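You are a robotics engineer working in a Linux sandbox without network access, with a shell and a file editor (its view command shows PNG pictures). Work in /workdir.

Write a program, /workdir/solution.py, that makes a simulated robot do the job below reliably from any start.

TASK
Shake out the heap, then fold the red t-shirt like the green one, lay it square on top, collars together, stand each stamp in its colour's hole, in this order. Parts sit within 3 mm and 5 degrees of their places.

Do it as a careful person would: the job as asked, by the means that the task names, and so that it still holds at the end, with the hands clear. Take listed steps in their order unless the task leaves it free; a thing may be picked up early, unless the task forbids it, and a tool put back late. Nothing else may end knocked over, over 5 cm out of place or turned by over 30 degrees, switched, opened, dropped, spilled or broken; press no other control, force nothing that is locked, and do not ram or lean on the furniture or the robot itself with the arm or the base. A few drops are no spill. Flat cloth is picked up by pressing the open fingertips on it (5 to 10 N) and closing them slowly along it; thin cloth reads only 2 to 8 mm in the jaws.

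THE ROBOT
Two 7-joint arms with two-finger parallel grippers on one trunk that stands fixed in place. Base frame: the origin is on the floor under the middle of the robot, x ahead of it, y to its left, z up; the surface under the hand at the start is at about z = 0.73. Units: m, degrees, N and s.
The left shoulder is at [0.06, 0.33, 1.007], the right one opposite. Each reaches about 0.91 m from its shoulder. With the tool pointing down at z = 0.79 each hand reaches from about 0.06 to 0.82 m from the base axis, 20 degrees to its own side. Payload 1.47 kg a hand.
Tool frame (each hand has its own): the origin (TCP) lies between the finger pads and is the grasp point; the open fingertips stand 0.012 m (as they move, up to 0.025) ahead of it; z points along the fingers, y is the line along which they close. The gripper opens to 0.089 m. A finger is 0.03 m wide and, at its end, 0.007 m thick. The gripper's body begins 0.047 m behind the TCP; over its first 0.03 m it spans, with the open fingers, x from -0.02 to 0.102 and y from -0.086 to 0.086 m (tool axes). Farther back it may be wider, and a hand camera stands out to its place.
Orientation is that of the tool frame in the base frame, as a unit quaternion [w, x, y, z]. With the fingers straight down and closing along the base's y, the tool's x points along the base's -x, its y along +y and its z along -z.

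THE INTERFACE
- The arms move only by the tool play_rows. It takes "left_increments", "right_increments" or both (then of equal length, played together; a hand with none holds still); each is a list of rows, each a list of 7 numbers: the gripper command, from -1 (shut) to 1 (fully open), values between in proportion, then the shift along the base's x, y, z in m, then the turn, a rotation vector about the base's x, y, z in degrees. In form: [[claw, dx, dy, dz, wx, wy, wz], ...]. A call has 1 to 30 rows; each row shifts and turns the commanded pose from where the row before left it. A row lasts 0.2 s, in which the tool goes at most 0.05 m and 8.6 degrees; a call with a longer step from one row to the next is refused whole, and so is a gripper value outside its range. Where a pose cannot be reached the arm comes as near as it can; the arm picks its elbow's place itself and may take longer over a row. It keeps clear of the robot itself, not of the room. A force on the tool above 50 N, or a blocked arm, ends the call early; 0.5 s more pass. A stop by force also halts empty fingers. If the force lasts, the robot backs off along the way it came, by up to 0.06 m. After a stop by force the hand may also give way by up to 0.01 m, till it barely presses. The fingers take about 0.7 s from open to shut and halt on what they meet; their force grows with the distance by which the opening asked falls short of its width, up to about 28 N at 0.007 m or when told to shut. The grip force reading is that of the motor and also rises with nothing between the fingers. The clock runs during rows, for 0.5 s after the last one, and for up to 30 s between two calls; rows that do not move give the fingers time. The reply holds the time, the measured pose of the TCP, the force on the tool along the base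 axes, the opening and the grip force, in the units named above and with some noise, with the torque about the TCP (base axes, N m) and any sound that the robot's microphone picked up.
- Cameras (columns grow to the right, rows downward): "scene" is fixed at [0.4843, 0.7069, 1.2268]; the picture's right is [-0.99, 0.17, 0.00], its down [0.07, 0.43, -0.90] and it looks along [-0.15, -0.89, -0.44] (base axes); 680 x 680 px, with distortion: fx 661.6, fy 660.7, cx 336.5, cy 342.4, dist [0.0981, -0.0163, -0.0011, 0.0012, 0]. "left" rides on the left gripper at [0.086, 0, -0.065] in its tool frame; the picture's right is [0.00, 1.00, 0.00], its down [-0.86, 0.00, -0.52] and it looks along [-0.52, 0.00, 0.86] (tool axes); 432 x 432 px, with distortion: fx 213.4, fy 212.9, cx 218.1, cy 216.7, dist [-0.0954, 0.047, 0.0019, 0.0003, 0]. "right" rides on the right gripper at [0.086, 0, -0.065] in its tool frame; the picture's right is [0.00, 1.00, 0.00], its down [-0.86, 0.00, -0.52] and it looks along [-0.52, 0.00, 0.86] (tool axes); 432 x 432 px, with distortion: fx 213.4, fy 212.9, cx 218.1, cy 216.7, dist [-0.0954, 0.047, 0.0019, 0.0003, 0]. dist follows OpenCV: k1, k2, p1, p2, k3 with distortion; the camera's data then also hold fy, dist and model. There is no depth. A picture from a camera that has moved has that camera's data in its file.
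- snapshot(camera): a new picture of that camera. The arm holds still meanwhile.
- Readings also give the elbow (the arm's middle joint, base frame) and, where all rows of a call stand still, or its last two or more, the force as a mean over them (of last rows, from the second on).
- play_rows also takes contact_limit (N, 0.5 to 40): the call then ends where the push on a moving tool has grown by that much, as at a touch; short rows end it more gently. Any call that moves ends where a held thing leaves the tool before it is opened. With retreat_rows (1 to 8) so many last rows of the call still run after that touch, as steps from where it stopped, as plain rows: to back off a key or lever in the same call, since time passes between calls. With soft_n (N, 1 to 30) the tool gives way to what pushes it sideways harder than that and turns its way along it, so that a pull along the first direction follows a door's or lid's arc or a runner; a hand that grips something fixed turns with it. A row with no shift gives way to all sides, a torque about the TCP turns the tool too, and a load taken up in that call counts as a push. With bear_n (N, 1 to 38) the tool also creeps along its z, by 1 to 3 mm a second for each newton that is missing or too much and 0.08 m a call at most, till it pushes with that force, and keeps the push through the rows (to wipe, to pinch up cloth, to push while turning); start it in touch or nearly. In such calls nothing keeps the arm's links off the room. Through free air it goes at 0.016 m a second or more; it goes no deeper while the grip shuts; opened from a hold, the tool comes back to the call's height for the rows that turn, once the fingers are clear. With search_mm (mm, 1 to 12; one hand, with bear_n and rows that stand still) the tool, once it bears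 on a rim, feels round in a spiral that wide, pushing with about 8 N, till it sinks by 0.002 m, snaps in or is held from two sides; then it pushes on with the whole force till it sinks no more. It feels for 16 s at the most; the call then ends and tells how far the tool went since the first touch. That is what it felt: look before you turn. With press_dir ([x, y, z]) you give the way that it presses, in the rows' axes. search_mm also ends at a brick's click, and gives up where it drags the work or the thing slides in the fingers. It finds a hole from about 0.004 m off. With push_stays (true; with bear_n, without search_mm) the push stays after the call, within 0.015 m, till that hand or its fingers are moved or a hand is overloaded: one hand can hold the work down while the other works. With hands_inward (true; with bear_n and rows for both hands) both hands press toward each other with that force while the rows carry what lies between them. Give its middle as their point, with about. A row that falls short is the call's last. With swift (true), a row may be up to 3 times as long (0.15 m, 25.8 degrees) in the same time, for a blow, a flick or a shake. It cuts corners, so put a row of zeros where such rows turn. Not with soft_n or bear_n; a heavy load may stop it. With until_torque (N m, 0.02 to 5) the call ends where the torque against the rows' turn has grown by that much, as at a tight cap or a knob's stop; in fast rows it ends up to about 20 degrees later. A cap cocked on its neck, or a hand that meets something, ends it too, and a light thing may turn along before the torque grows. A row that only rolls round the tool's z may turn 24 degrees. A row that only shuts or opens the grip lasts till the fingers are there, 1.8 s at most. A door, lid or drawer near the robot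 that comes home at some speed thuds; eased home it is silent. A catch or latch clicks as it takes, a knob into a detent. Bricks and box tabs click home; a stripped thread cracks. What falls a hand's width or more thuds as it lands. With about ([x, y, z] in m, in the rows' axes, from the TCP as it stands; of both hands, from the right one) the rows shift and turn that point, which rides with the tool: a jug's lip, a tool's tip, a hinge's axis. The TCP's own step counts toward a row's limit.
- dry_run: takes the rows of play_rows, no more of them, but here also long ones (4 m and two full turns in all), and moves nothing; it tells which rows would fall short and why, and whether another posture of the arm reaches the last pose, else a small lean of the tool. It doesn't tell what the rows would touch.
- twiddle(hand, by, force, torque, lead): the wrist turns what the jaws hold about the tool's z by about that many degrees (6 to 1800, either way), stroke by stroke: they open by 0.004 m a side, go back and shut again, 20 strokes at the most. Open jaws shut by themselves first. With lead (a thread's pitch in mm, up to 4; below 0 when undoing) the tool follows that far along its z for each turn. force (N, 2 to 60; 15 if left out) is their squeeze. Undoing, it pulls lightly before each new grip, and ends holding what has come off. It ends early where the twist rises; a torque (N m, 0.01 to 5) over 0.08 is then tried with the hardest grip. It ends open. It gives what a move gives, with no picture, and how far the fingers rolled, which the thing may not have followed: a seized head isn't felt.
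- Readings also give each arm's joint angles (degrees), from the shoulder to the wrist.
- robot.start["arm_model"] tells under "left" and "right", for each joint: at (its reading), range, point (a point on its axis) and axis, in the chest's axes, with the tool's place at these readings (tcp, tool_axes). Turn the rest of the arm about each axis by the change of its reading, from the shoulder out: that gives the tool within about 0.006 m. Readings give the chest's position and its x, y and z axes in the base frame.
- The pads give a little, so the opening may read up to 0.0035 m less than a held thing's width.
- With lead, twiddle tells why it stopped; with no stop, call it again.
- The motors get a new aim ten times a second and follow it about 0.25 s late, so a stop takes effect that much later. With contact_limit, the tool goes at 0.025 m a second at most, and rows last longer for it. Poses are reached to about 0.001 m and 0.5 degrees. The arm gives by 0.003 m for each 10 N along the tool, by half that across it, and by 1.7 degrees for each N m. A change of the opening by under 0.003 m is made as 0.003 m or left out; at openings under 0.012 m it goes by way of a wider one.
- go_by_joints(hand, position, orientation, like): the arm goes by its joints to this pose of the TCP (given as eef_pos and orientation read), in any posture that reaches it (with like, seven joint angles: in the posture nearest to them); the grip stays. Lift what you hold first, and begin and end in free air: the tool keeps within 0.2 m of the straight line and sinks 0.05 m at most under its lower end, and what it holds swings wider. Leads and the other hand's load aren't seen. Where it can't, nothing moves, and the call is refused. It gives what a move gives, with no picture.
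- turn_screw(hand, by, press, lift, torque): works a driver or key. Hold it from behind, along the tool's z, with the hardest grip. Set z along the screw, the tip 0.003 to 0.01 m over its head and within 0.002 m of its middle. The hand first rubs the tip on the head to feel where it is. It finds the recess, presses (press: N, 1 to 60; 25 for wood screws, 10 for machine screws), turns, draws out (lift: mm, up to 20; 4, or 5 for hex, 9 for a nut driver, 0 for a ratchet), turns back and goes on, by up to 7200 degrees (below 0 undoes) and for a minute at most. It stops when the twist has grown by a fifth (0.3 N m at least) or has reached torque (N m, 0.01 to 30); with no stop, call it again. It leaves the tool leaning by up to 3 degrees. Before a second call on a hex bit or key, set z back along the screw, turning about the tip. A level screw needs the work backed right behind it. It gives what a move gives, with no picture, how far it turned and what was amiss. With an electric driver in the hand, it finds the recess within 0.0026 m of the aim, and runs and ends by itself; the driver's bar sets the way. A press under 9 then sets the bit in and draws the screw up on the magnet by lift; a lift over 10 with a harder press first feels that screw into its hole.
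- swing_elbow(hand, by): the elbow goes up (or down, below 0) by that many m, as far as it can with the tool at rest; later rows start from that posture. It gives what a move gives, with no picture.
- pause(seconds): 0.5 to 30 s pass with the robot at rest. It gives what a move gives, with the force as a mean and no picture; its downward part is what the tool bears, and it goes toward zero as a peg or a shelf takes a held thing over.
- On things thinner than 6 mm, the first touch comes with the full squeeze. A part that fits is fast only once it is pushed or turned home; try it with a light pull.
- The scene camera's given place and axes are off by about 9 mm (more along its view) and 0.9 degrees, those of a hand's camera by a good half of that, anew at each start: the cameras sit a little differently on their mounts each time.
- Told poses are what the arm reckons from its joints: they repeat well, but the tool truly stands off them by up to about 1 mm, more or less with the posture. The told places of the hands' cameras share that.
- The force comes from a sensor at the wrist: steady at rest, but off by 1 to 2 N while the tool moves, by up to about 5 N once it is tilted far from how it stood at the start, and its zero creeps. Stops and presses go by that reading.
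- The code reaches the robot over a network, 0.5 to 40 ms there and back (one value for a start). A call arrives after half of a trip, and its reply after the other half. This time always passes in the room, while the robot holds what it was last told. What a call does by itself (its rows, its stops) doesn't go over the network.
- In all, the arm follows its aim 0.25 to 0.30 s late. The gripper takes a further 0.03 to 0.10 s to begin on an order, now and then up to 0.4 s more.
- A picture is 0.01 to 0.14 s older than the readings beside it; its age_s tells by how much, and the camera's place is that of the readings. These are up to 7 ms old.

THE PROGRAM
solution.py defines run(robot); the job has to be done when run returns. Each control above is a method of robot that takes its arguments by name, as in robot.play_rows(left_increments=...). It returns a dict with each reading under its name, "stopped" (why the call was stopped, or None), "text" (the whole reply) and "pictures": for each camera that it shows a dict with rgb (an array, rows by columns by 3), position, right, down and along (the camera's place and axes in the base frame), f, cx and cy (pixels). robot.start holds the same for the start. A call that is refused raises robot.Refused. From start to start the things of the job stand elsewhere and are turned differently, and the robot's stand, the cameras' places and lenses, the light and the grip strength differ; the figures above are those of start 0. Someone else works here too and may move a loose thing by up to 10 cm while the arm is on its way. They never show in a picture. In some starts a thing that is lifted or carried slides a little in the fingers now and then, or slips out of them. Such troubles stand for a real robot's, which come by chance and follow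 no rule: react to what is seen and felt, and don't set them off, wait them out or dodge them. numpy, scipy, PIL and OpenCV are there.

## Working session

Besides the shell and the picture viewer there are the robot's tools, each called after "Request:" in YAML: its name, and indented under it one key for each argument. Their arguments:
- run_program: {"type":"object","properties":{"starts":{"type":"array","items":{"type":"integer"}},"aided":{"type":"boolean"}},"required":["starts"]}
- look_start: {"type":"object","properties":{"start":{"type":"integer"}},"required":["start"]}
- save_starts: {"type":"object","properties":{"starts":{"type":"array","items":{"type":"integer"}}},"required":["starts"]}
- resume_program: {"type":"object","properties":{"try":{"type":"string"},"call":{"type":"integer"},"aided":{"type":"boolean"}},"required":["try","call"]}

Start 0 reads:
t: 0.0
left_eef_pos: [0.3886, 0.0458, 1.0585]
left_orientation: [0.0, 0.0, 1.0, -0.002]
left_force: [0.0, 0.0, 0.0]
left_moment: [0.0, 0.0, 0.0]
left_width: 0.0888
left_finger_force: 0.1
left_joint angles: [35.3, -8.9, 5.0, 111.5, 1.0, 77.2, -139.9]
left_elbow: [0.0629, 0.3231, 1.305]
right_eef_pos: [0.3454, -0.3074, 0.9993]
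right_orientation: [0.0, -0.002, 1.0, 0.001]
right_force: [0.0, 0.0, 0.0]
right_moment: [0.0, 0.0, 0.0]
right_width: 0.0888
right_finger_force: 0.1
right_joint angles: [-66.9, -65.9, 46.0, 141.0, 41.3, 94.7, 140.0]
right_elbow: [-0.0039, -0.0829, 1.16]
chest position: [0.0002, 0.0, 1.007]
chest axes: [[1.0, 0.0004, 0.0], [-0.0004, 1.0, 0.0], [0.0, 0.0, 1.0]]
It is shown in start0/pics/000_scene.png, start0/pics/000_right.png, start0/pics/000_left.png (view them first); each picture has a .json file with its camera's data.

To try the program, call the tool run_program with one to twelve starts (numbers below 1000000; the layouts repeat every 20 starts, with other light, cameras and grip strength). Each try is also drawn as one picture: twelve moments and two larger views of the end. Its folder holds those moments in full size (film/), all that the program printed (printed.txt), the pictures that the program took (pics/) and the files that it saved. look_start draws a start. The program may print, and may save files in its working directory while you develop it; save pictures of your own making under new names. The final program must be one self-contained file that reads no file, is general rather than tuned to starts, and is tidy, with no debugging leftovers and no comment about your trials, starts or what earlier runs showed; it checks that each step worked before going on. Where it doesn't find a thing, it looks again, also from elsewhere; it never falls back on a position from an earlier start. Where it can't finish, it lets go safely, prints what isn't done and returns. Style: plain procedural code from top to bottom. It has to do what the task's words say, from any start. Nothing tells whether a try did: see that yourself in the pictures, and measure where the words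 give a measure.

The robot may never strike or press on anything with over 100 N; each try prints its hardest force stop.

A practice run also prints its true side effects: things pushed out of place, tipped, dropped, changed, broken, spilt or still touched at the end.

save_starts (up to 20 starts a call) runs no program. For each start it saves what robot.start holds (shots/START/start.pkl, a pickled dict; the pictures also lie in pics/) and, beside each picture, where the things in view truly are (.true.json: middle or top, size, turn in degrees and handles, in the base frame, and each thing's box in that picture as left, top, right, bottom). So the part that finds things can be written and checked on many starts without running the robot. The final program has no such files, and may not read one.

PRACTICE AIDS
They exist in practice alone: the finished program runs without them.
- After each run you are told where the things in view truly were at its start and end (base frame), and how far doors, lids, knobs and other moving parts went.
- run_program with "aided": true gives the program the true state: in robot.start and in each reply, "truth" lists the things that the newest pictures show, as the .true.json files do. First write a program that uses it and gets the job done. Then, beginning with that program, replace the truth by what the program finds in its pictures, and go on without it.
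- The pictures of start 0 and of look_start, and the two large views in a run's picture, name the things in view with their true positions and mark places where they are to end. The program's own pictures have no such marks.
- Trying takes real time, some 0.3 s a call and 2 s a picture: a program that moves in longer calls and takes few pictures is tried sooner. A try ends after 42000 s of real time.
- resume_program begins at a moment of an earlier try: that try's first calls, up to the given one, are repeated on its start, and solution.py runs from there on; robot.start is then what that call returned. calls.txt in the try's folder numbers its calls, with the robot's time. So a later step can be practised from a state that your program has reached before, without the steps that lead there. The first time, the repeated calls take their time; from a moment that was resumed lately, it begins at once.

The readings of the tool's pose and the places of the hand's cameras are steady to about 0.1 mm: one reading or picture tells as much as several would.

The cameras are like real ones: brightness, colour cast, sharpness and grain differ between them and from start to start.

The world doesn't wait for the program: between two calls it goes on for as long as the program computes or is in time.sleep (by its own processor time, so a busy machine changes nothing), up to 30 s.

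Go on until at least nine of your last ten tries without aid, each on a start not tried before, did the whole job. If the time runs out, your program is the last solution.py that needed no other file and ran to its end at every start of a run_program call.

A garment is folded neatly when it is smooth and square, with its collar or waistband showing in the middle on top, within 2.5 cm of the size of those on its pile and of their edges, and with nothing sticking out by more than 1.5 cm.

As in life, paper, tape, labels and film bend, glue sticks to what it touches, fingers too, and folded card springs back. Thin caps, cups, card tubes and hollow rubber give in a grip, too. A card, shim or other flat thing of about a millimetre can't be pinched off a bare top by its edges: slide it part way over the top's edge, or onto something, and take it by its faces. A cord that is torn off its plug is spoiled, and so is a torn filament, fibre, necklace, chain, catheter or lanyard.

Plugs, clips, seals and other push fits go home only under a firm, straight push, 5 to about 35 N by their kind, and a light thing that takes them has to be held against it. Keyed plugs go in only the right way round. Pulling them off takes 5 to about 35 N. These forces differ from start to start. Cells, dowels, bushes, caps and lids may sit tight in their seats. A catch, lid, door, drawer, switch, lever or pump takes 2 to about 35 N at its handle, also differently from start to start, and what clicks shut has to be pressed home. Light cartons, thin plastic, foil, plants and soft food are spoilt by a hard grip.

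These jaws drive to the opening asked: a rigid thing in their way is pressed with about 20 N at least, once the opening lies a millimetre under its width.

```bash
cd /workdir; ls -laR . | head -50; cat start0/pics/*.json; nproc; free -g; python3 -c "import cv2, scipy, numpy; print(cv2.__version__, scipy.__version__, numpy.__version__)"
```

```text
.:
total 16
drwxr-xr-x  4 agent agent 4096 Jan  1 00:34 .
drwxr-xr-x 22 root  root  4096 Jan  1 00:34 ..
drwxr-xr-x  2 agent agent 4096 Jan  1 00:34 pics
drwxr-xr-x  3 agent agent 4096 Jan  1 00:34 start0

./pics:
total 8
drwxr-xr-x 2 agent agent 4096 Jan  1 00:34 .
drwxr-xr-x 4 agent agent 4096 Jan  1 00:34 ..

./start0:
total 12
drwxr-xr-x 3 agent agent 4096 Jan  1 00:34 .
drwxr-xr-x 4 agent agent 4096 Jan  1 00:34 ..
drwxr-xr-x 2 agent agent 4096 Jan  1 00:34 pics

./start0/pics:
total 924
drwxr-xr-x 2 agent agent   4096 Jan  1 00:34 .
drwxr-xr-x 3 agent agent   4096 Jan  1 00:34 ..
-rw-r--r-- 1 agent agent    269 Jan  1  1970 000_left.json
-rw-r--r-- 1 agent agent 209084 Jan  1  1970 000_left.png
-rw-r--r-- 1 agent agent    273 Jan  1  1970 000_right.json
-rw-r--r-- 1 agent agent 231679 Jan  1  1970 000_right.png
-rw-r--r-- 1 agent agent    276 Jan  1  1970 000_scene.json
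-rw-r--r-- 1 agent agent 477020 Jan  1  1970 000_scene.png
{"position": [0.3025, 0.0462, 1.1242], "right": [-0.0015, 1.0, -0.002], "down": [0.856, 0.0023, 0.517], "along": [0.517, -0.0009, -0.856], "f": 213.4, "cx": 218.1, "cy": 216.7, "fy": 212.9, "dist": [-0.0954, 0.047, 0.0019, 0.0003, 0], "model": "radial", "age_s": 0.045}{"position": [0.2586, -0.3071, 1.0642], "right": [-0.0051, 1.0, 0.0033], "down": [0.8558, 0.0026, 0.5173], "along": [0.5173, 0.0055, -0.8558], "f": 213.4, "cx": 218.1, "cy": 216.7, "fy": 212.9, "dist": [-0.0954, 0.047, 0.0019, 0.0003, 0], "model": "radial", "age_s": 0.055}{"position": [0.4843, 0.7069, 1.2268], "right": [-0.986, 0.1667, 0.0], "down": [0.0733, 0.4334, -0.8982], "along": [-0.1498, -0.8856, -0.4396], "f": 661.6, "cx": 336.5, "cy": 342.4, "fy": 660.7, "dist": [0.0981, -0.0163, -0.0011, 0.0012, 0], "model": "radial", "age_s": 0.052}2
               total        used        free      shared  buff/cache   available
Mem:               3           0           3           0           0           3
Swap:              0           0           0
4.12.0 1.16.1 2.3.5
```

View /workdir/start0/pics/000_scene.png

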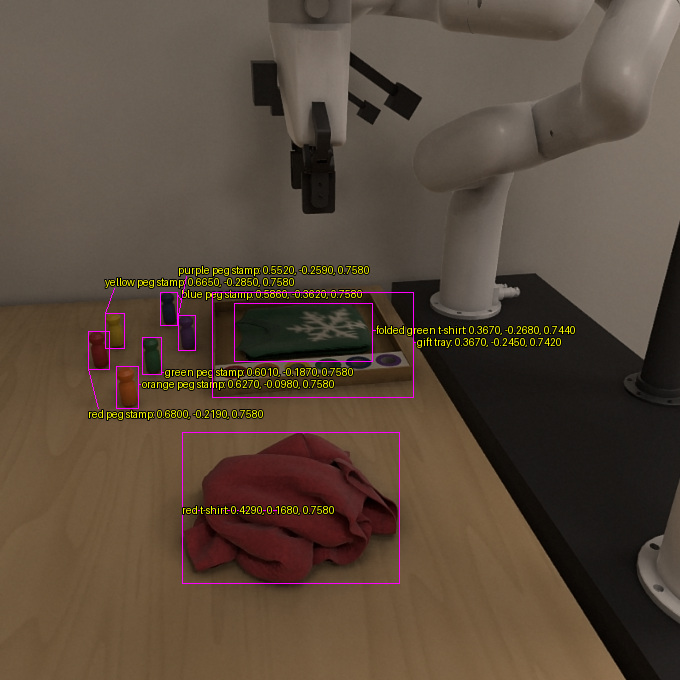

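View /workdir/start0/pics/000_left.png

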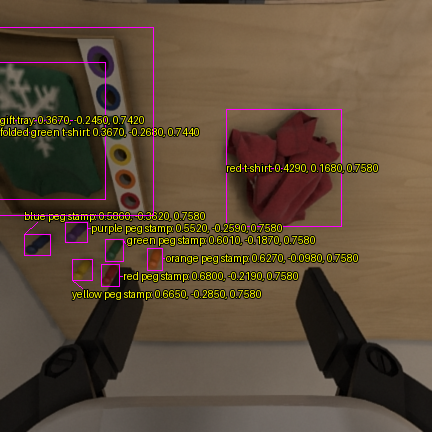

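View /workdir/start0/pics/000_right.png

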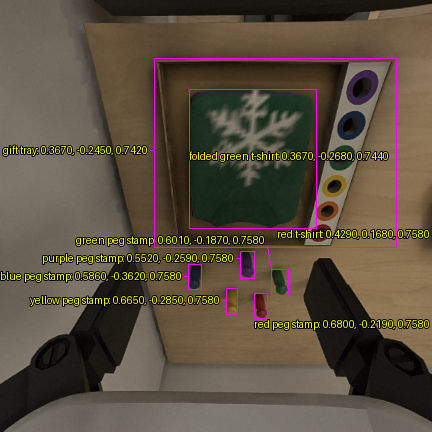

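Request:
save_starts:
  starts: [0,1,2,3,4,5,6,7,8,9,10,11,12,13,14,15,16,17,18,19]

```text
shots/0: start.pkl, pics/000_scene.true.json, pics/000_right.true.json, pics/000_left.true.json
shots/1: start.pkl, pics/000_scene.true.json, pics/000_right.true.json, pics/000_left.true.json
shots/2: start.pkl, pics/000_scene.true.json, pics/000_right.true.json, pics/000_left.true.json
shots/3: start.pkl, pics/000_scene.true.json, pics/000_right.true.json, pics/000_left.true.json
shots/4: start.pkl, pics/000_scene.true.json, pics/000_right.true.json, pics/000_left.true.json
shots/5: start.pkl, pics/000_scene.true.json, pics/000_right.true.json, pics/000_left.true.json
shots/6: start.pkl, pics/000_scene.true.json, pics/000_right.true.json, pics/000_left.true.json
shots/7: start.pkl, pics/000_scene.true.json, pics/000_right.true.json, pics/000_left.true.json
shots/8: start.pkl, pics/000_scene.true.json, pics/000_right.true.json, pics/000_left.true.json
shots/9: start.pkl, pics/000_scene.true.json, pics/000_right.true.json, pics/000_left.true.json
shots/10: start.pkl, pics/000_scene.true.json, pics/000_right.true.json, pics/000_left.true.json
shots/11: start.pkl, pics/000_scene.true.json, pics/000_right.true.json, pics/000_left.true.json
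shots/12: start.pkl, pics/000_scene.true.json, pics/000_right.true.json, pics/000_left.true.json
shots/13: start.pkl, pics/000_scene.true.json, pics/000_right.true.json, pics/000_left.true.json
shots/14: start.pkl, pics/000_scene.true.json, pics/000_right.true.json, pics/000_left.true.json
shots/15: start.pkl, pics/000_scene.true.json, pics/000_right.true.json, pics/000_left.true.json
shots/16: start.pkl, pics/000_scene.true.json, pics/000_right.true.json, pics/000_left.true.json
shots/17: start.pkl, pics/000_scene.true.json, pics/000_right.true.json, pics/000_left.true.json
shots/18: start.pkl, pics/000_scene.true.json, pics/000_right.true.json, pics/000_left.true.json
shots/19: start.pkl, pics/000_scene.true.json, pics/000_right.true.json, pics/000_left.true.json
```

```bash
cd /workdir; pip list 2>/dev/null; which gcc g++ cc clang; python3 --version; lscpu | head -20
```

```text
Python 3.13.15which: no gcc in (/usr/local/sbin:/usr/local/bin:/usr/sbin:/usr/bin:/sbin:/bin)
which: no g++ in (/usr/local/sbin:/usr/local/bin:/usr/sbin:/usr/bin:/sbin:/bin)
which: no cc in (/usr/local/sbin:/usr/local/bin:/usr/sbin:/usr/bin:/sbin:/bin)
which: no clang in (/usr/local/sbin:/usr/local/bin:/usr/sbin:/usr/bin:/sbin:/bin)
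bash: lscpu: command not found
```

```bash
cd /workdir; ls shots/0 shots/0/pics; cat shots/0/pics/000_scene.true.json; echo; python3 -c "
import pickle, numpy as np
s=pickle.load(open('shots/0/start.pkl','rb'))
for k,v in s.items():
    if k=='pictures':
        for c,p in v.items():
            print(c,{a:(b if a!='rgb' else b.shape) for a,b in p.items()})
    else: print(k,':',v)
"; python3 -c "
import pkgutil
print([m.name for m in pkgutil.iter_modules() if 'site-packages' in str(m.module_finder)])"
```

```text
shots/0:
pics
start.pkl

shots/0/pics:
000_left.json
000_left.png
000_left.true.json
000_right.json
000_right.png
000_right.true.json
000_scene.json
000_scene.png
000_scene.true.json
{"time_s": 0.0, "things": [{"name": "red t-shirt", "centre": [0.429, 0.168, 0.758], "corners": [[0.328, 0.217, 0.741], [0.348, 0.072, 0.737], [0.523, 0.135, 0.768], [0.53, 0.232, 0.742]], "top_z": 0.803, "own_corners": [[0.465, 0.223, 0.732], [0.373, 0.222, 0.732], [0.338, 0.201, 0.731], [0.52, 0.186, 0.731]], "lies_open": 0.2, "neck": [0.379, 0.08, 0.732], "box": [182, 432, 399, 583]}, {"name": "red peg stamp", "centre": [0.68, -0.219, 0.758], "size": [0.022, 0.022, 0.056], "yaw": -70.0, "tilt": 0, "foot_top_z": [0.73, 0.786], "box": [88, 331, 109, 369]}, {"name": "orange peg stamp", "centre": [0.627, -0.098, 0.758], "size": [0.022, 0.022, 0.056], "yaw": -68.0, "tilt": 0, "foot_top_z": [0.73, 0.786], "box": [116, 366, 138, 408]}, {"name": "yellow peg stamp", "centre": [0.665, -0.285, 0.758], "size": [0.022, 0.022, 0.056], "yaw": -101.0, "tilt": 0, "foot_top_z": [0.73, 0.786], "box": [105, 313, 124, 348]}, {"name": "green peg stamp", "centre": [0.601, -0.187, 0.758], "size": [0.022, 0.022, 0.056], "yaw": -107.0, "tilt": 0, "foot_top_z": [0.73, 0.786], "box": [142, 337, 161, 374]},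 {"name": "blue peg stamp", "centre": [0.586, -0.362, 0.758], "size": [0.022, 0.022, 0.056], "yaw": -116.0, "tilt": 0, "foot_top_z": [0.73, 0.786], "box": [160, 292, 177, 325]}, {"name": "purple peg stamp", "centre": [0.552, -0.259, 0.758], "size": [0.022, 0.022, 0.056], "yaw": -94.0, "tilt": 0, "foot_top_z": [0.73, 0.786], "box": [178, 315, 195, 350]}, {"name": "folded green t-shirt", "centre": [0.367, -0.268, 0.744], "size": [0.189, 0.229, 0.021], "yaw": -91.0, "tilt": 0, "foot_top_z": [0.734, 0.755], "box": [234, 303, 372, 361]}, {"name": "gift tray", "centre": [0.367, -0.245, 0.742], "size": [0.29, 0.29, 0.024], "yaw": -90.0, "tilt": 0, "foot_top_z": [0.73, 0.754], "box": [212, 292, 413, 397]}]}
stopped : None
text : t: 0.0
left_eef_pos: [0.3886, 0.0458, 1.0585]
left_orientation: [0.0, 0.0, 1.0, -0.002]
left_force: [0.0, 0.0, 0.0]
left_moment: [0.0, 0.0, 0.0]
left_width: 0.0888
left_finger_force: 0.1
left_joint angles: [35.3, -8.9, 5.0, 111.5, 1.0, 77.2, -139.9]
left_elbow: [0.0629, 0.3231, 1.305]
right_eef_pos: [0.3454, -0.3074, 0.9993]
right_orientation: [0.0, -0.002, 1.0, 0.001]
right_force: [0.0, 0.0, 0.0]
right_moment: [0.0, 0.0, 0.0]
right_width: 0.0888
right_finger_force: 0.1
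right_joint angles: [-66.9, -65.9, 46.0, 141.0, 41.3, 94.7, 140.0]
right_elbow: [-0.0039, -0.0829, 1.16]
chest position: [0.0002, 0.0, 1.007]
chest axes: [[1.0, 0.0004, 0.0], [-0.0004, 1.0, 0.0], [0.0, 0.0, 1.0]]
t : 0.0
left_eef_pos : [0.3886, 0.0458, 1.0585]
left_orientation : [0.0, 0.0, 1.0, -0.002]
left_force : [0.0, 0.0, 0.0]
left_moment : [0.0, 0.0, 0.0]
left_width : 0.0888
left_finger_force : 0.1
left_joint angles : [35.3, -8.9, 5.0, 111.5, 1.0, 77.2, -139.9]
left_elbow : [0.0629, 0.3231, 1.305]
right_eef_pos : [0.3454, -0.3074, 0.9993]
right_orientation : [0.0, -0.002, 1.0, 0.001]
right_force : [0.0, 0.0, 0.0]
right_moment : [0.0, 0.0, 0.0]
right_width : 0.0888
right_finger_force : 0.1
right_joint angles : [-66.9, -65.9, 46.0, 141.0, 41.3, 94.7, 140.0]
right_elbow : [-0.0039, -0.0829, 1.16]
chest position : [0.0002, 0.0, 1.007]
chest axes : [[1.0, 0.0004, 0.0], [-0.0004, 1.0, 0.0], [0.0, 0.0, 1.0]]
scene {'position': array([0.4843, 0.7069, 1.2268]), 'right': array([-0.986 ,  0.1667,  0.    ]), 'down': array([ 0.0733,  0.4334, -0.8982]), 'along': array([-0.1498, -0.8856, -0.4396]), 'f': 661.6, 'cx': 336.5, 'cy': 342.4, 'fy': 660.7, 'dist': array([ 0.0981, -0.0163, -0.0011,  0.0012,  0.    ]), 'model': 'radial', 'age_s': 0.052, 'rgb': (680, 680, 3)}
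right {'position': array([ 0.2586, -0.3071,  1.0642]), 'right': array([-0.0051,  1.    ,  0.0033]), 'down': array([0.8558, 0.0026, 0.5173]), 'along': array([ 0.5173,  0.0055, -0.8558]), 'f': 213.4, 'cx': 218.1, 'cy': 216.7, 'fy': 212.9, 'dist': array([-0.0954,  0.047 ,  0.0019,  0.0003,  0.    ]), 'model': 'radial', 'age_s': 0.055, 'rgb': (432, 432, 3)}
left {'position': array([0.3025, 0.0462, 1.1242]), 'right': array([-0.0015,  1.    , -0.002 ]), 'down': array([0.856 , 0.0023, 0.517 ]), 'along': array([ 0.517 , -0.0009, -0.856 ]), 'f': 213.4, 'cx': 218.1, 'cy': 216.7, 'fy': 212.9, 'dist': array([-0.0954,  0.047 ,  0.0019,  0.0003,  0.    ]), 'model': 'radial', 'age_s': 0.045, 'rgb': (432, 432, 3)}
arm_model : {'left': {'at': [35.3, -8.86, 5.02, 111.52, 0.95, 77.18, -139.95], 'range': [[-175.0, 175.0], [-116.0, 118.0], [-175.0, 175.0], [-3.0, 181.0], [-175.0, 175.0], [-95.0, 178.0], [-175.0, 175.0]], 'point': [[0.06, 0.33, 0.0], [0.06, 0.33, 0.0], [0.0232, 0.3561, 0.2895], [0.0627, 0.3225, 0.2976], [0.3307, 0.0956, 0.2979], [0.3307, 0.0956, 0.2979], [0.3888, 0.0463, 0.2011]], 'axis': [[0.0, 0.0, -1.0], [0.5779, 0.8161, 0.0], [0.1257, -0.089, -0.9881], [0.6462, 0.7631, 0.0135], [-0.7464, 0.6282, 0.2198], [0.6434, 0.7655, -0.0027], [0.0001, 0.0035, 1.0]], 'slides': [False, False, False, False, False, False, False], 'tcp': [0.3888, 0.0458, 0.0513], 'tool_axes': [[-1.0, -0.0001, 0.0001], [-0.0001, 1.0, -0.0035], [-0.0001, -0.0035, -1.0]]}, 'right': {'at': [-66.91, -65.85, 46.04, 140.95, 41.29, 94.75, 139.95], 'range': [[-175.0, 175.0], [-116.0, 118.0], [-175.0, 175.0], [-3.0, 181.0], [-175.0, 175.0], [-95.0, 178.0], [-175.0, 175.0]], 'point': [[0.06, -0.33, 0.0], [0.06, -0.33, 0.0], [-0.0449, -0.0841, 0.1199], [-0.0043, -0.083, 0.1531], [0.2869, -0.2594, 0.2391], [0.2869, -0.2594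, 0.2391], [0.3452, -0.3079, 0.142]], 'axis': [[0.0, 0.0, 1.0], [0.9199, 0.3922, 0.0], [-0.3579, 0.8394, 0.4091], [0.5231, 0.5432, -0.6568], [0.7652, -0.6386, 0.0813], [0.6406, 0.7678, 0.0012], [-0.0004, 0.0018, -1.0]], 'slides': [False, False, False, False, False, False, False], 'tcp': [0.3452, -0.3077, -0.0078], 'tool_axes': [[-1.0, -0.0037, 0.0004], [-0.0037, 1.0, 0.0018], [-0.0004, 0.0018, -1.0]]}}
['OpenGL', 'PIL', 'absl', 'etils', 'fsspec', 'glfw', 'importlib_resources', 'mujoco', 'numpy', 'scipy', 'typing_extensions', 'zipp']
```

```bash
cd /workdir; mkdir -p tmp; python3 -c "
import pickle, numpy as np, cv2
for cam,sz in (('scene',400),('left',400),('right',400)):
    ims=[]
    for i in range(20):
        s=pickle.load(open(f'shots/{i}/start.pkl','rb'))
        im=cv2.resize(s['pictures'][cam]['rgb'],(sz,sz),interpolation=cv2.INTER_AREA)[:,:,::-1].copy()
        cv2.putText(im,str(i),(5,25),0,0.8,(0,255,255),2)
        ims.append(im)
    cv2.imwrite(f'tmp/m_{cam}.png',np.vstack([np.hstack(ims[r*5:r*5+5]) for r in range(4)]))
"
```

```text
(no output)
```

View /workdir/tmp/m_scene.png

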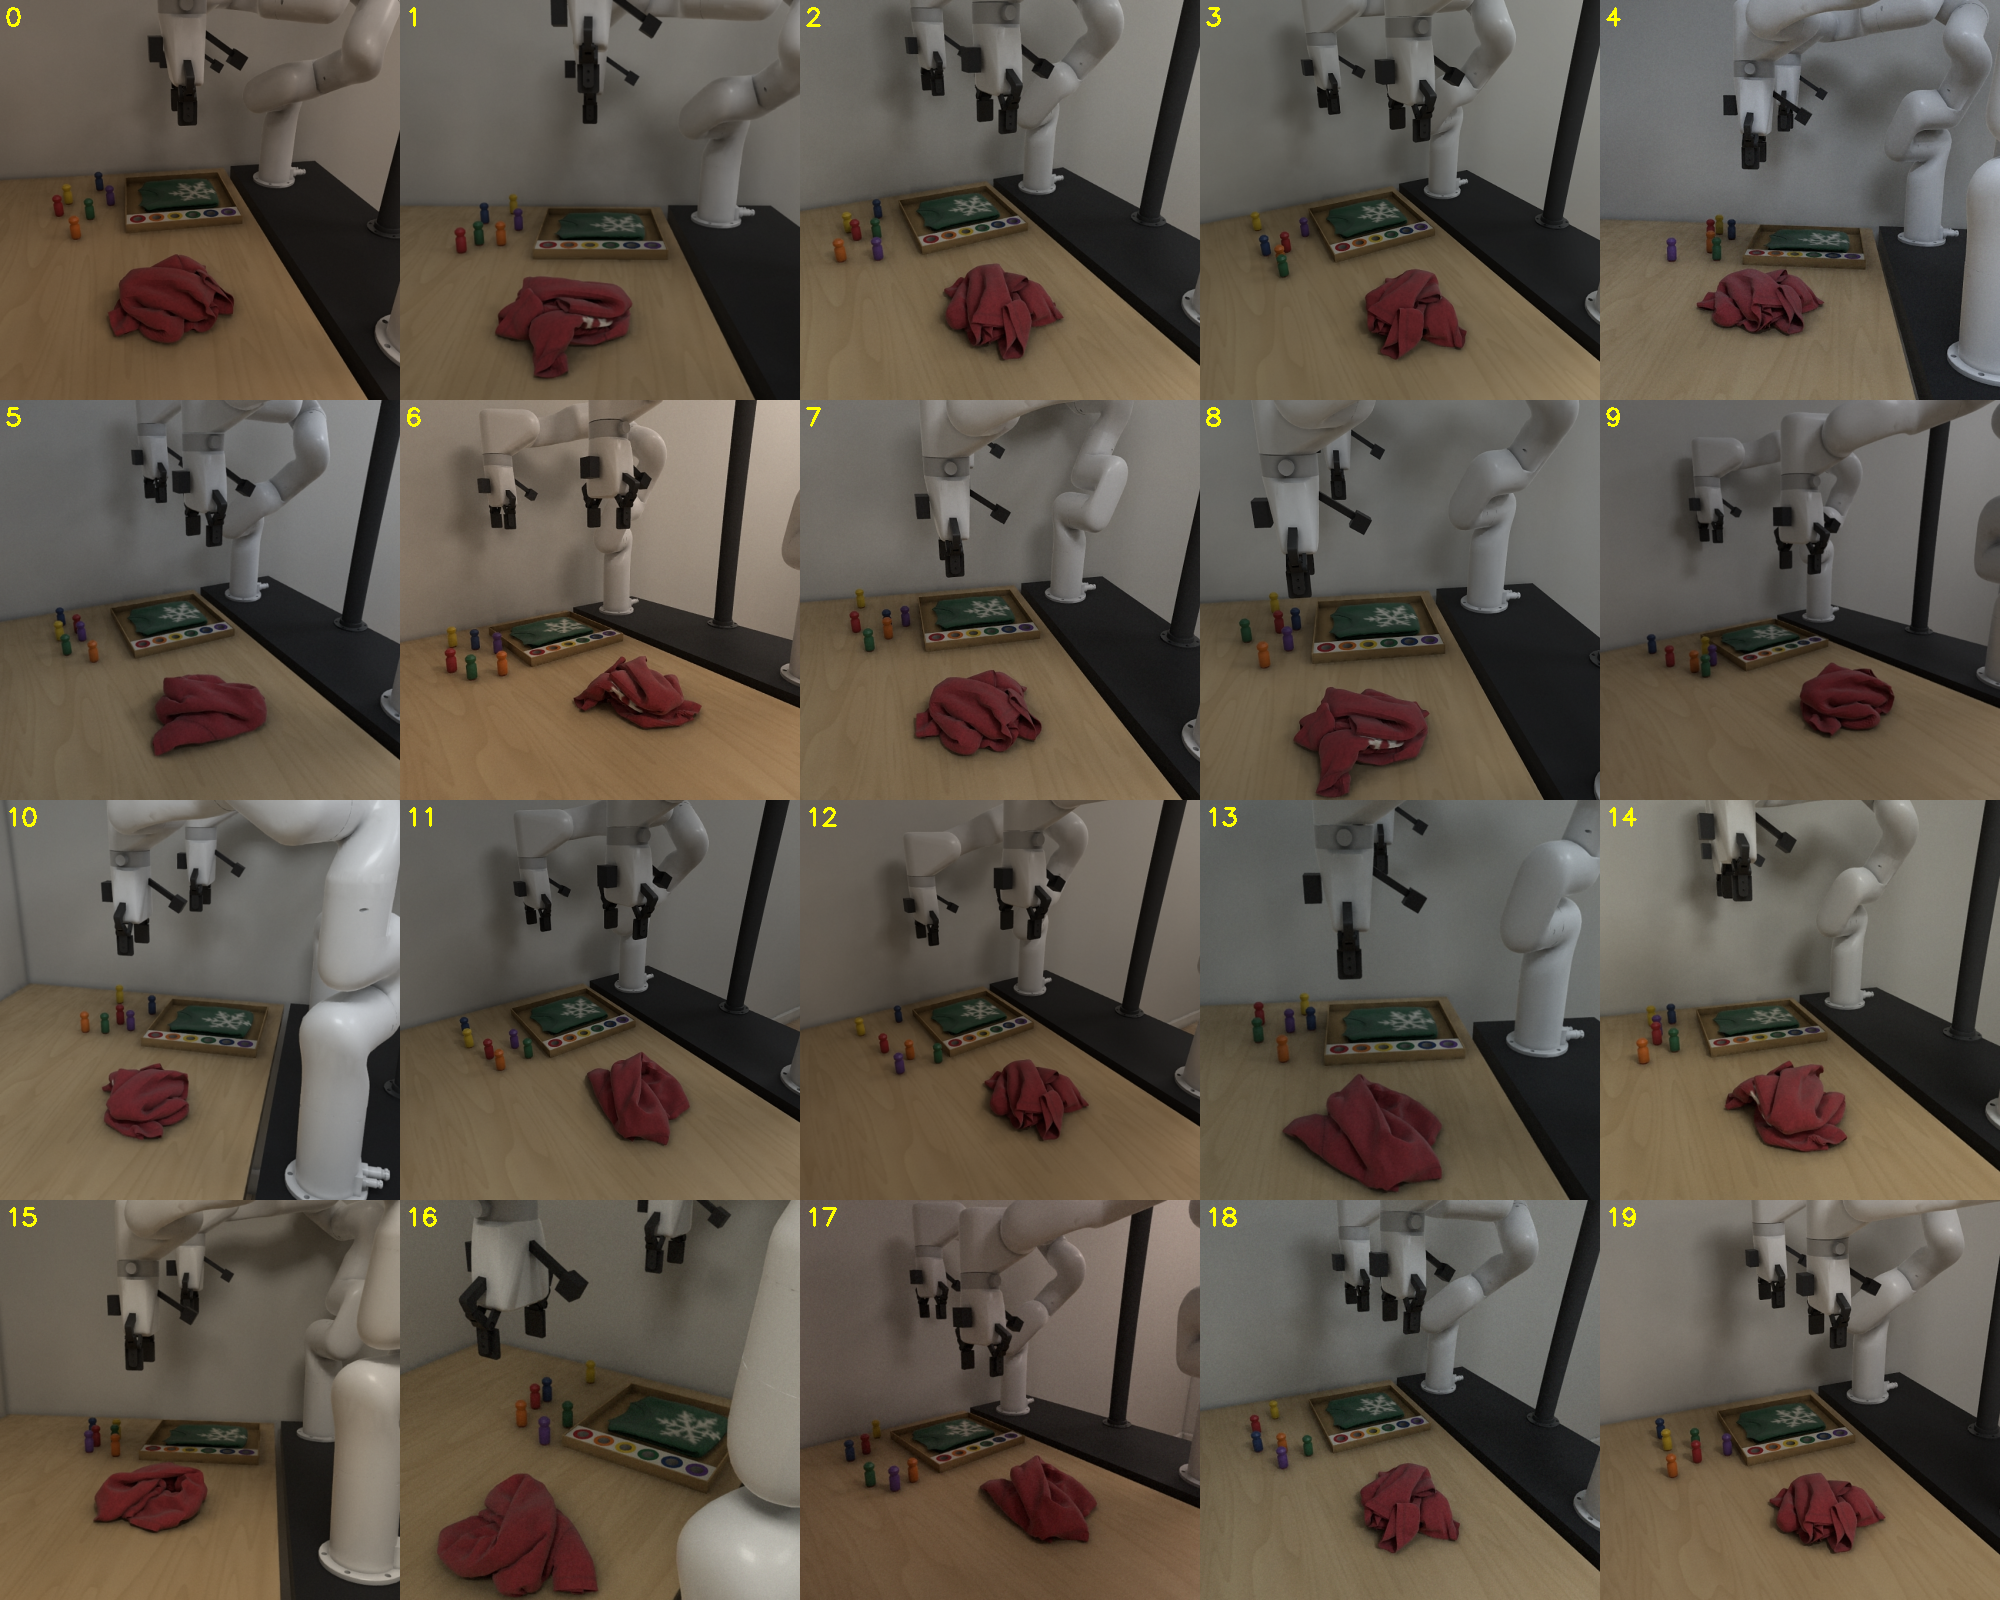

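View /workdir/tmp/m_left.png

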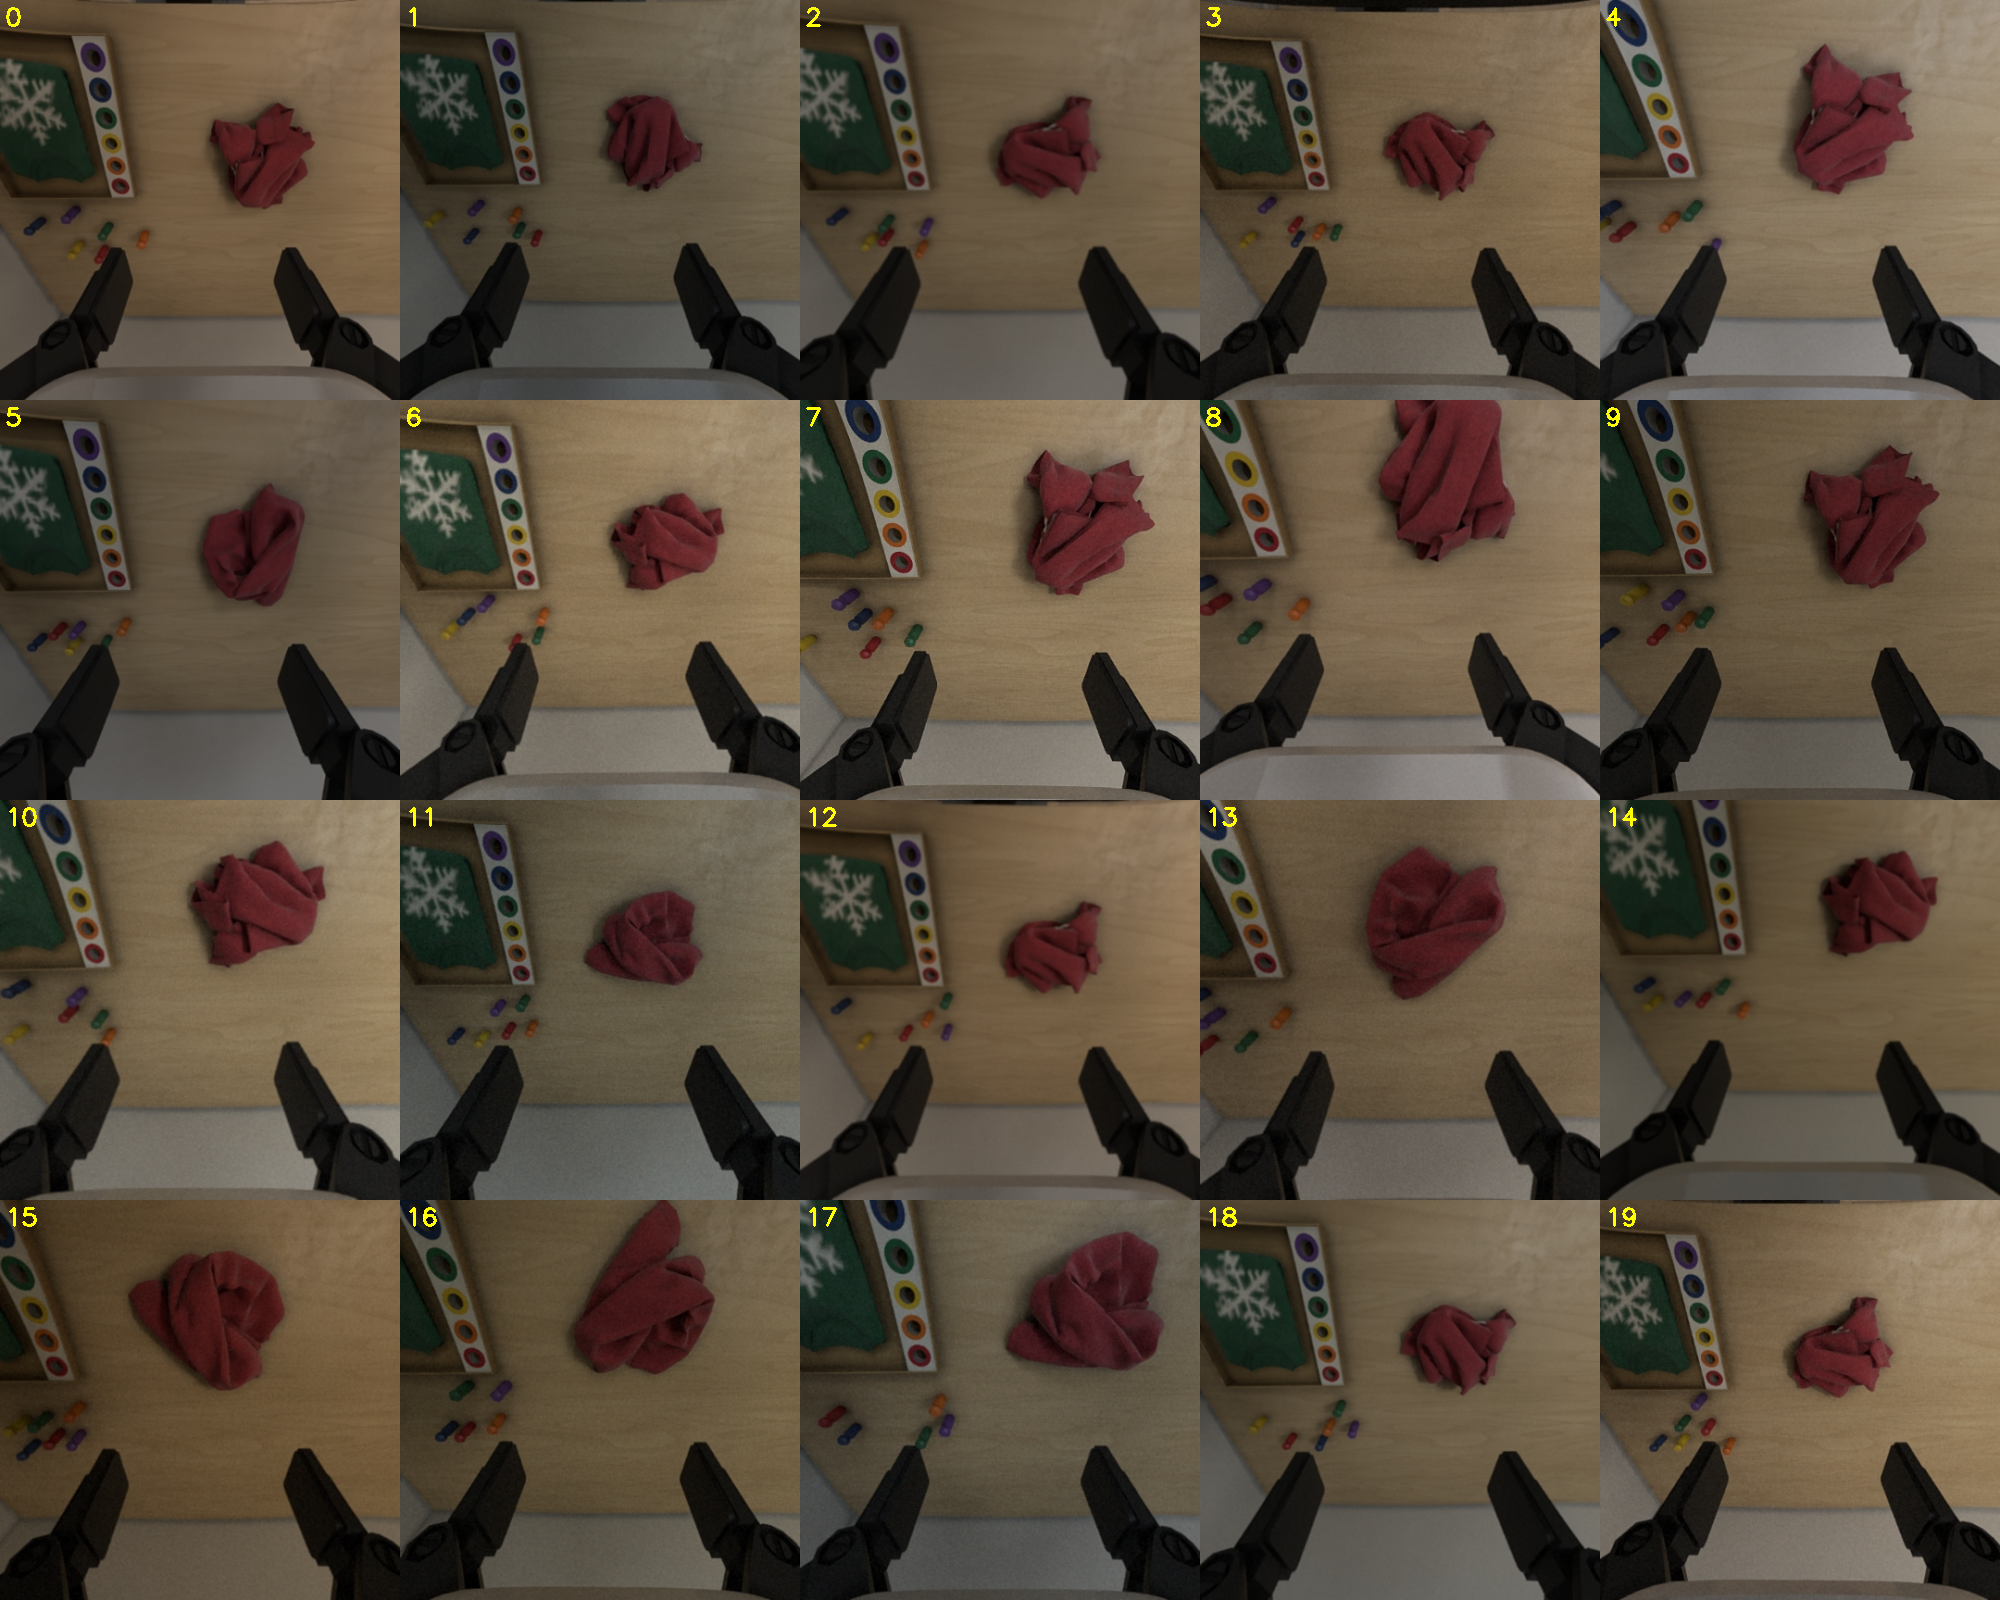

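View /workdir/tmp/m_right.png

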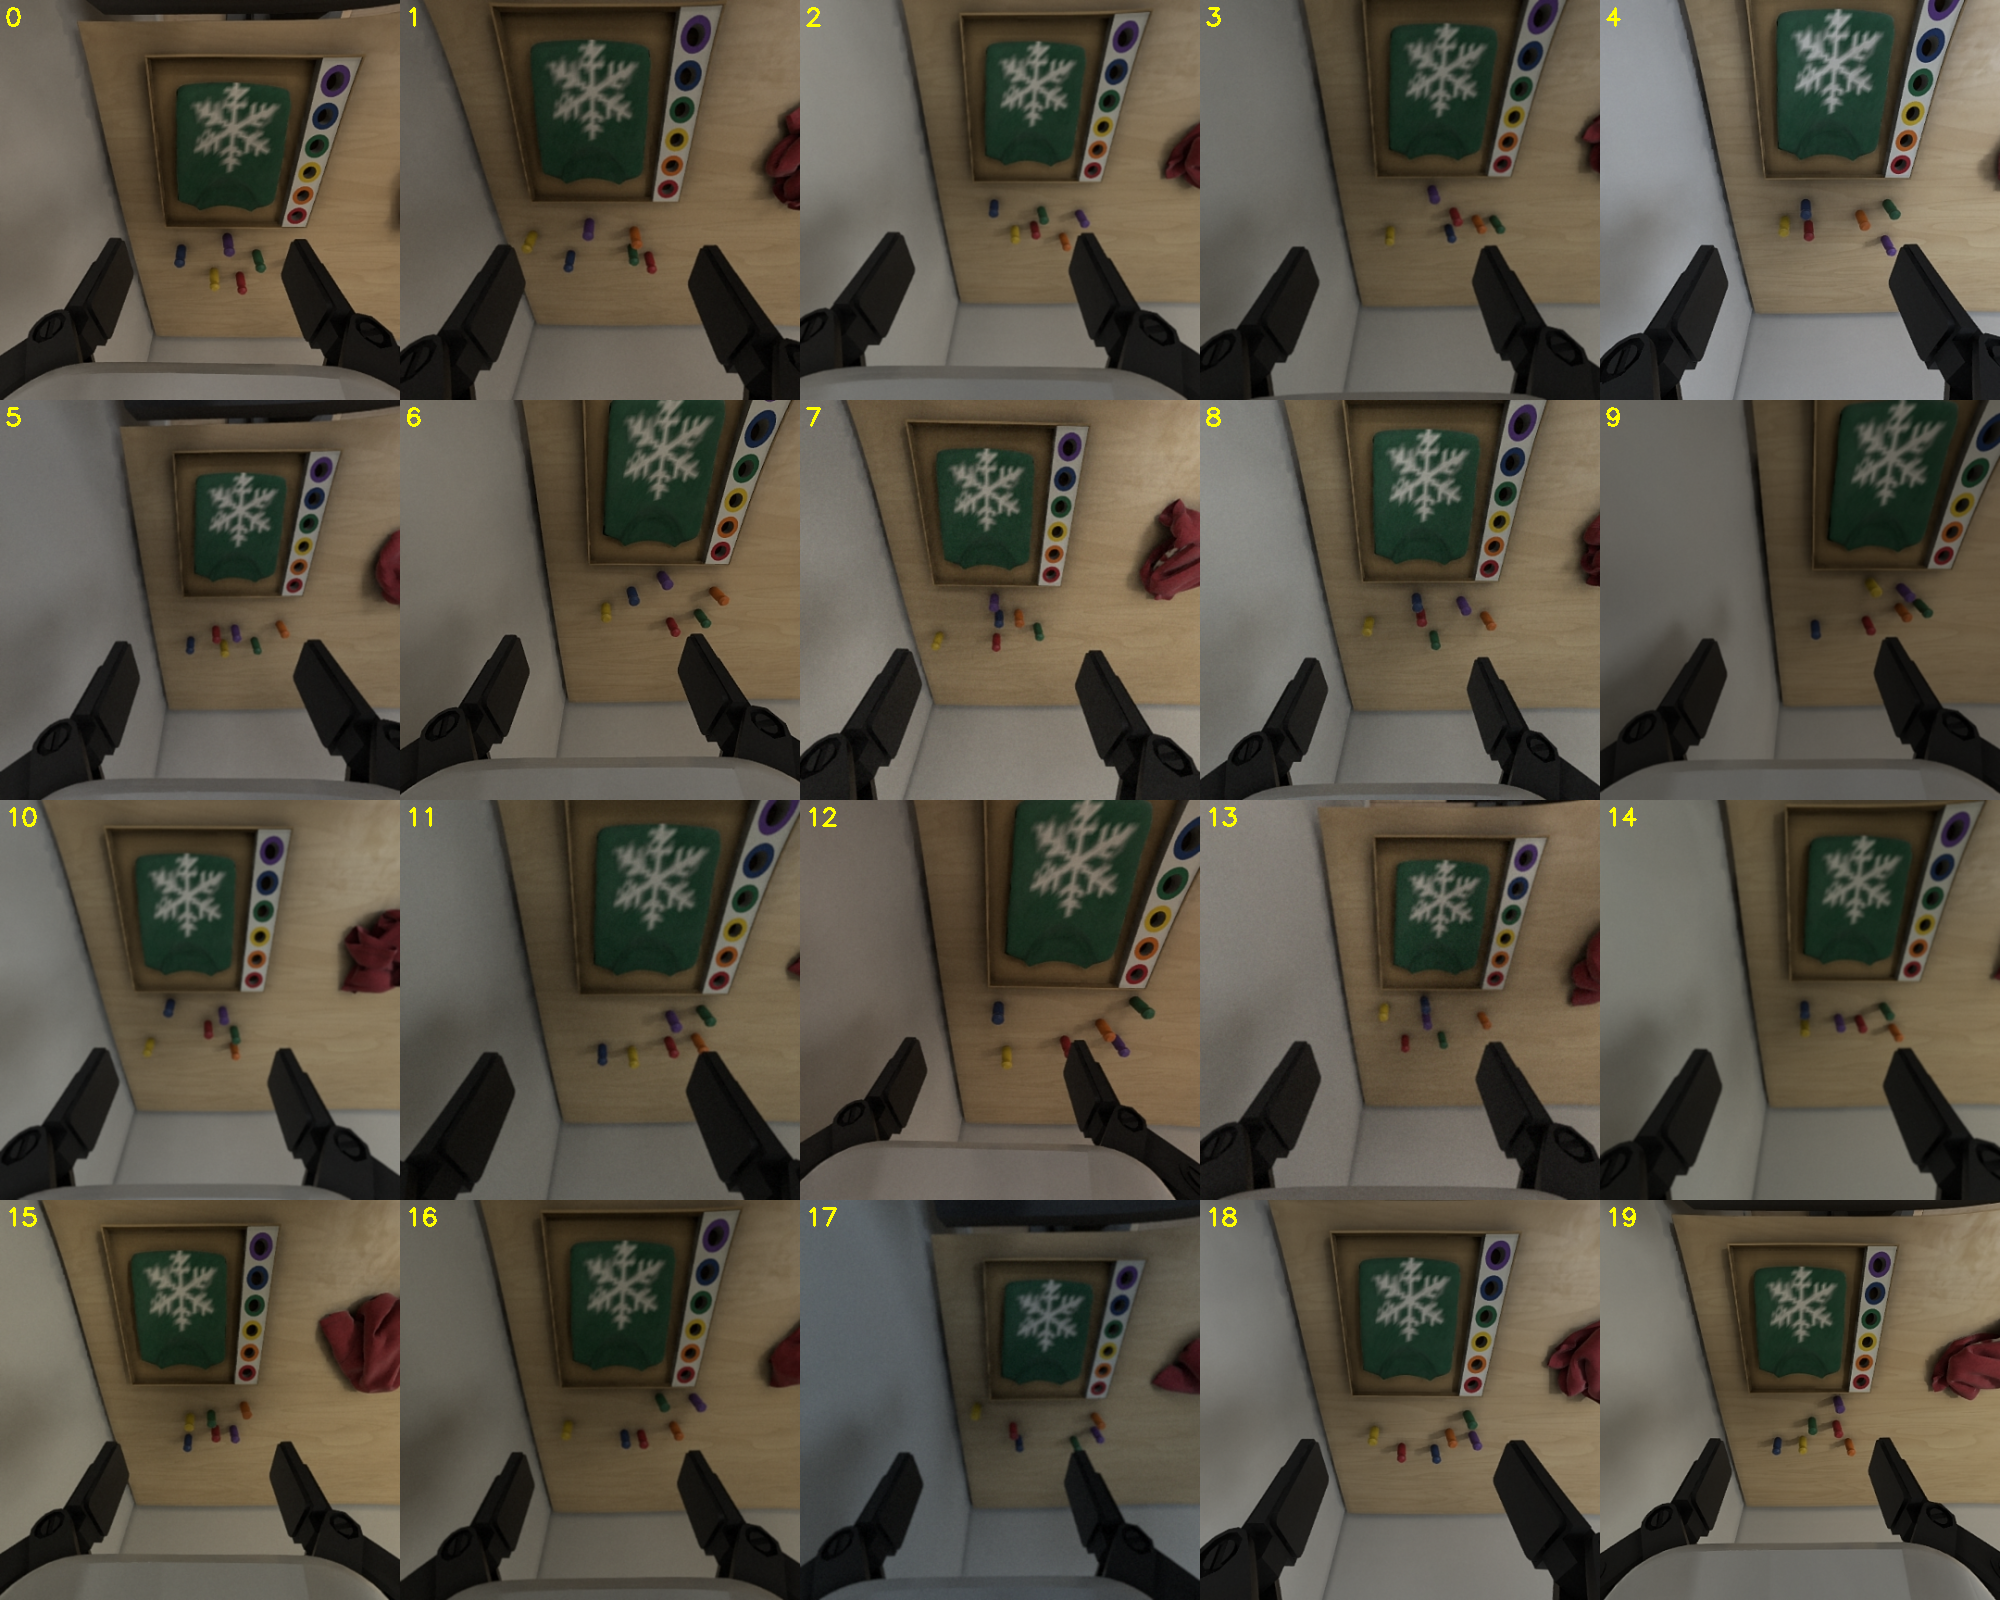

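Request:
look_start:
  start: 1

```text
t: 0.0
left_eef_pos: [0.389, 0.043, 1.0975]
left_orientation: [0.001, 0.0, 1.0, -0.001]
left_force: [0.0, 0.0, 0.0]
left_moment: [0.0, 0.0, 0.0]
left_width: 0.0888
left_finger_force: 0.1
left_joint angles: [36.1, -8.0, 4.5, 104.2, 0.7, 83.6, -139.5]
left_elbow: [0.0658, 0.3201, 1.3042]
right_eef_pos: [0.3915, -0.2467, 1.0209]
right_orientation: [0.001, -0.002, 1.0, 0.001]
right_force: [0.0, 0.0, 0.0]
right_moment: [0.0, 0.0, 0.0]
right_width: 0.0888
right_finger_force: 0.0
right_joint angles: [-68.0, -61.4, 52.6, 129.3, 44.7, 96.2, 150.0]
right_elbow: [0.0081, -0.0901, 1.1749]
chest position: [0.0001, -0.0001, 1.0071]
chest axes: [[1.0, 0.0004, 0.0], [-0.0004, 1.0, 0.0], [0.0, 0.0, 1.0]]
pictures: runs/002_start1/pics/000_scene.png, runs/002_start1/pics/000_right.png, runs/002_start1/pics/000_left.png
```

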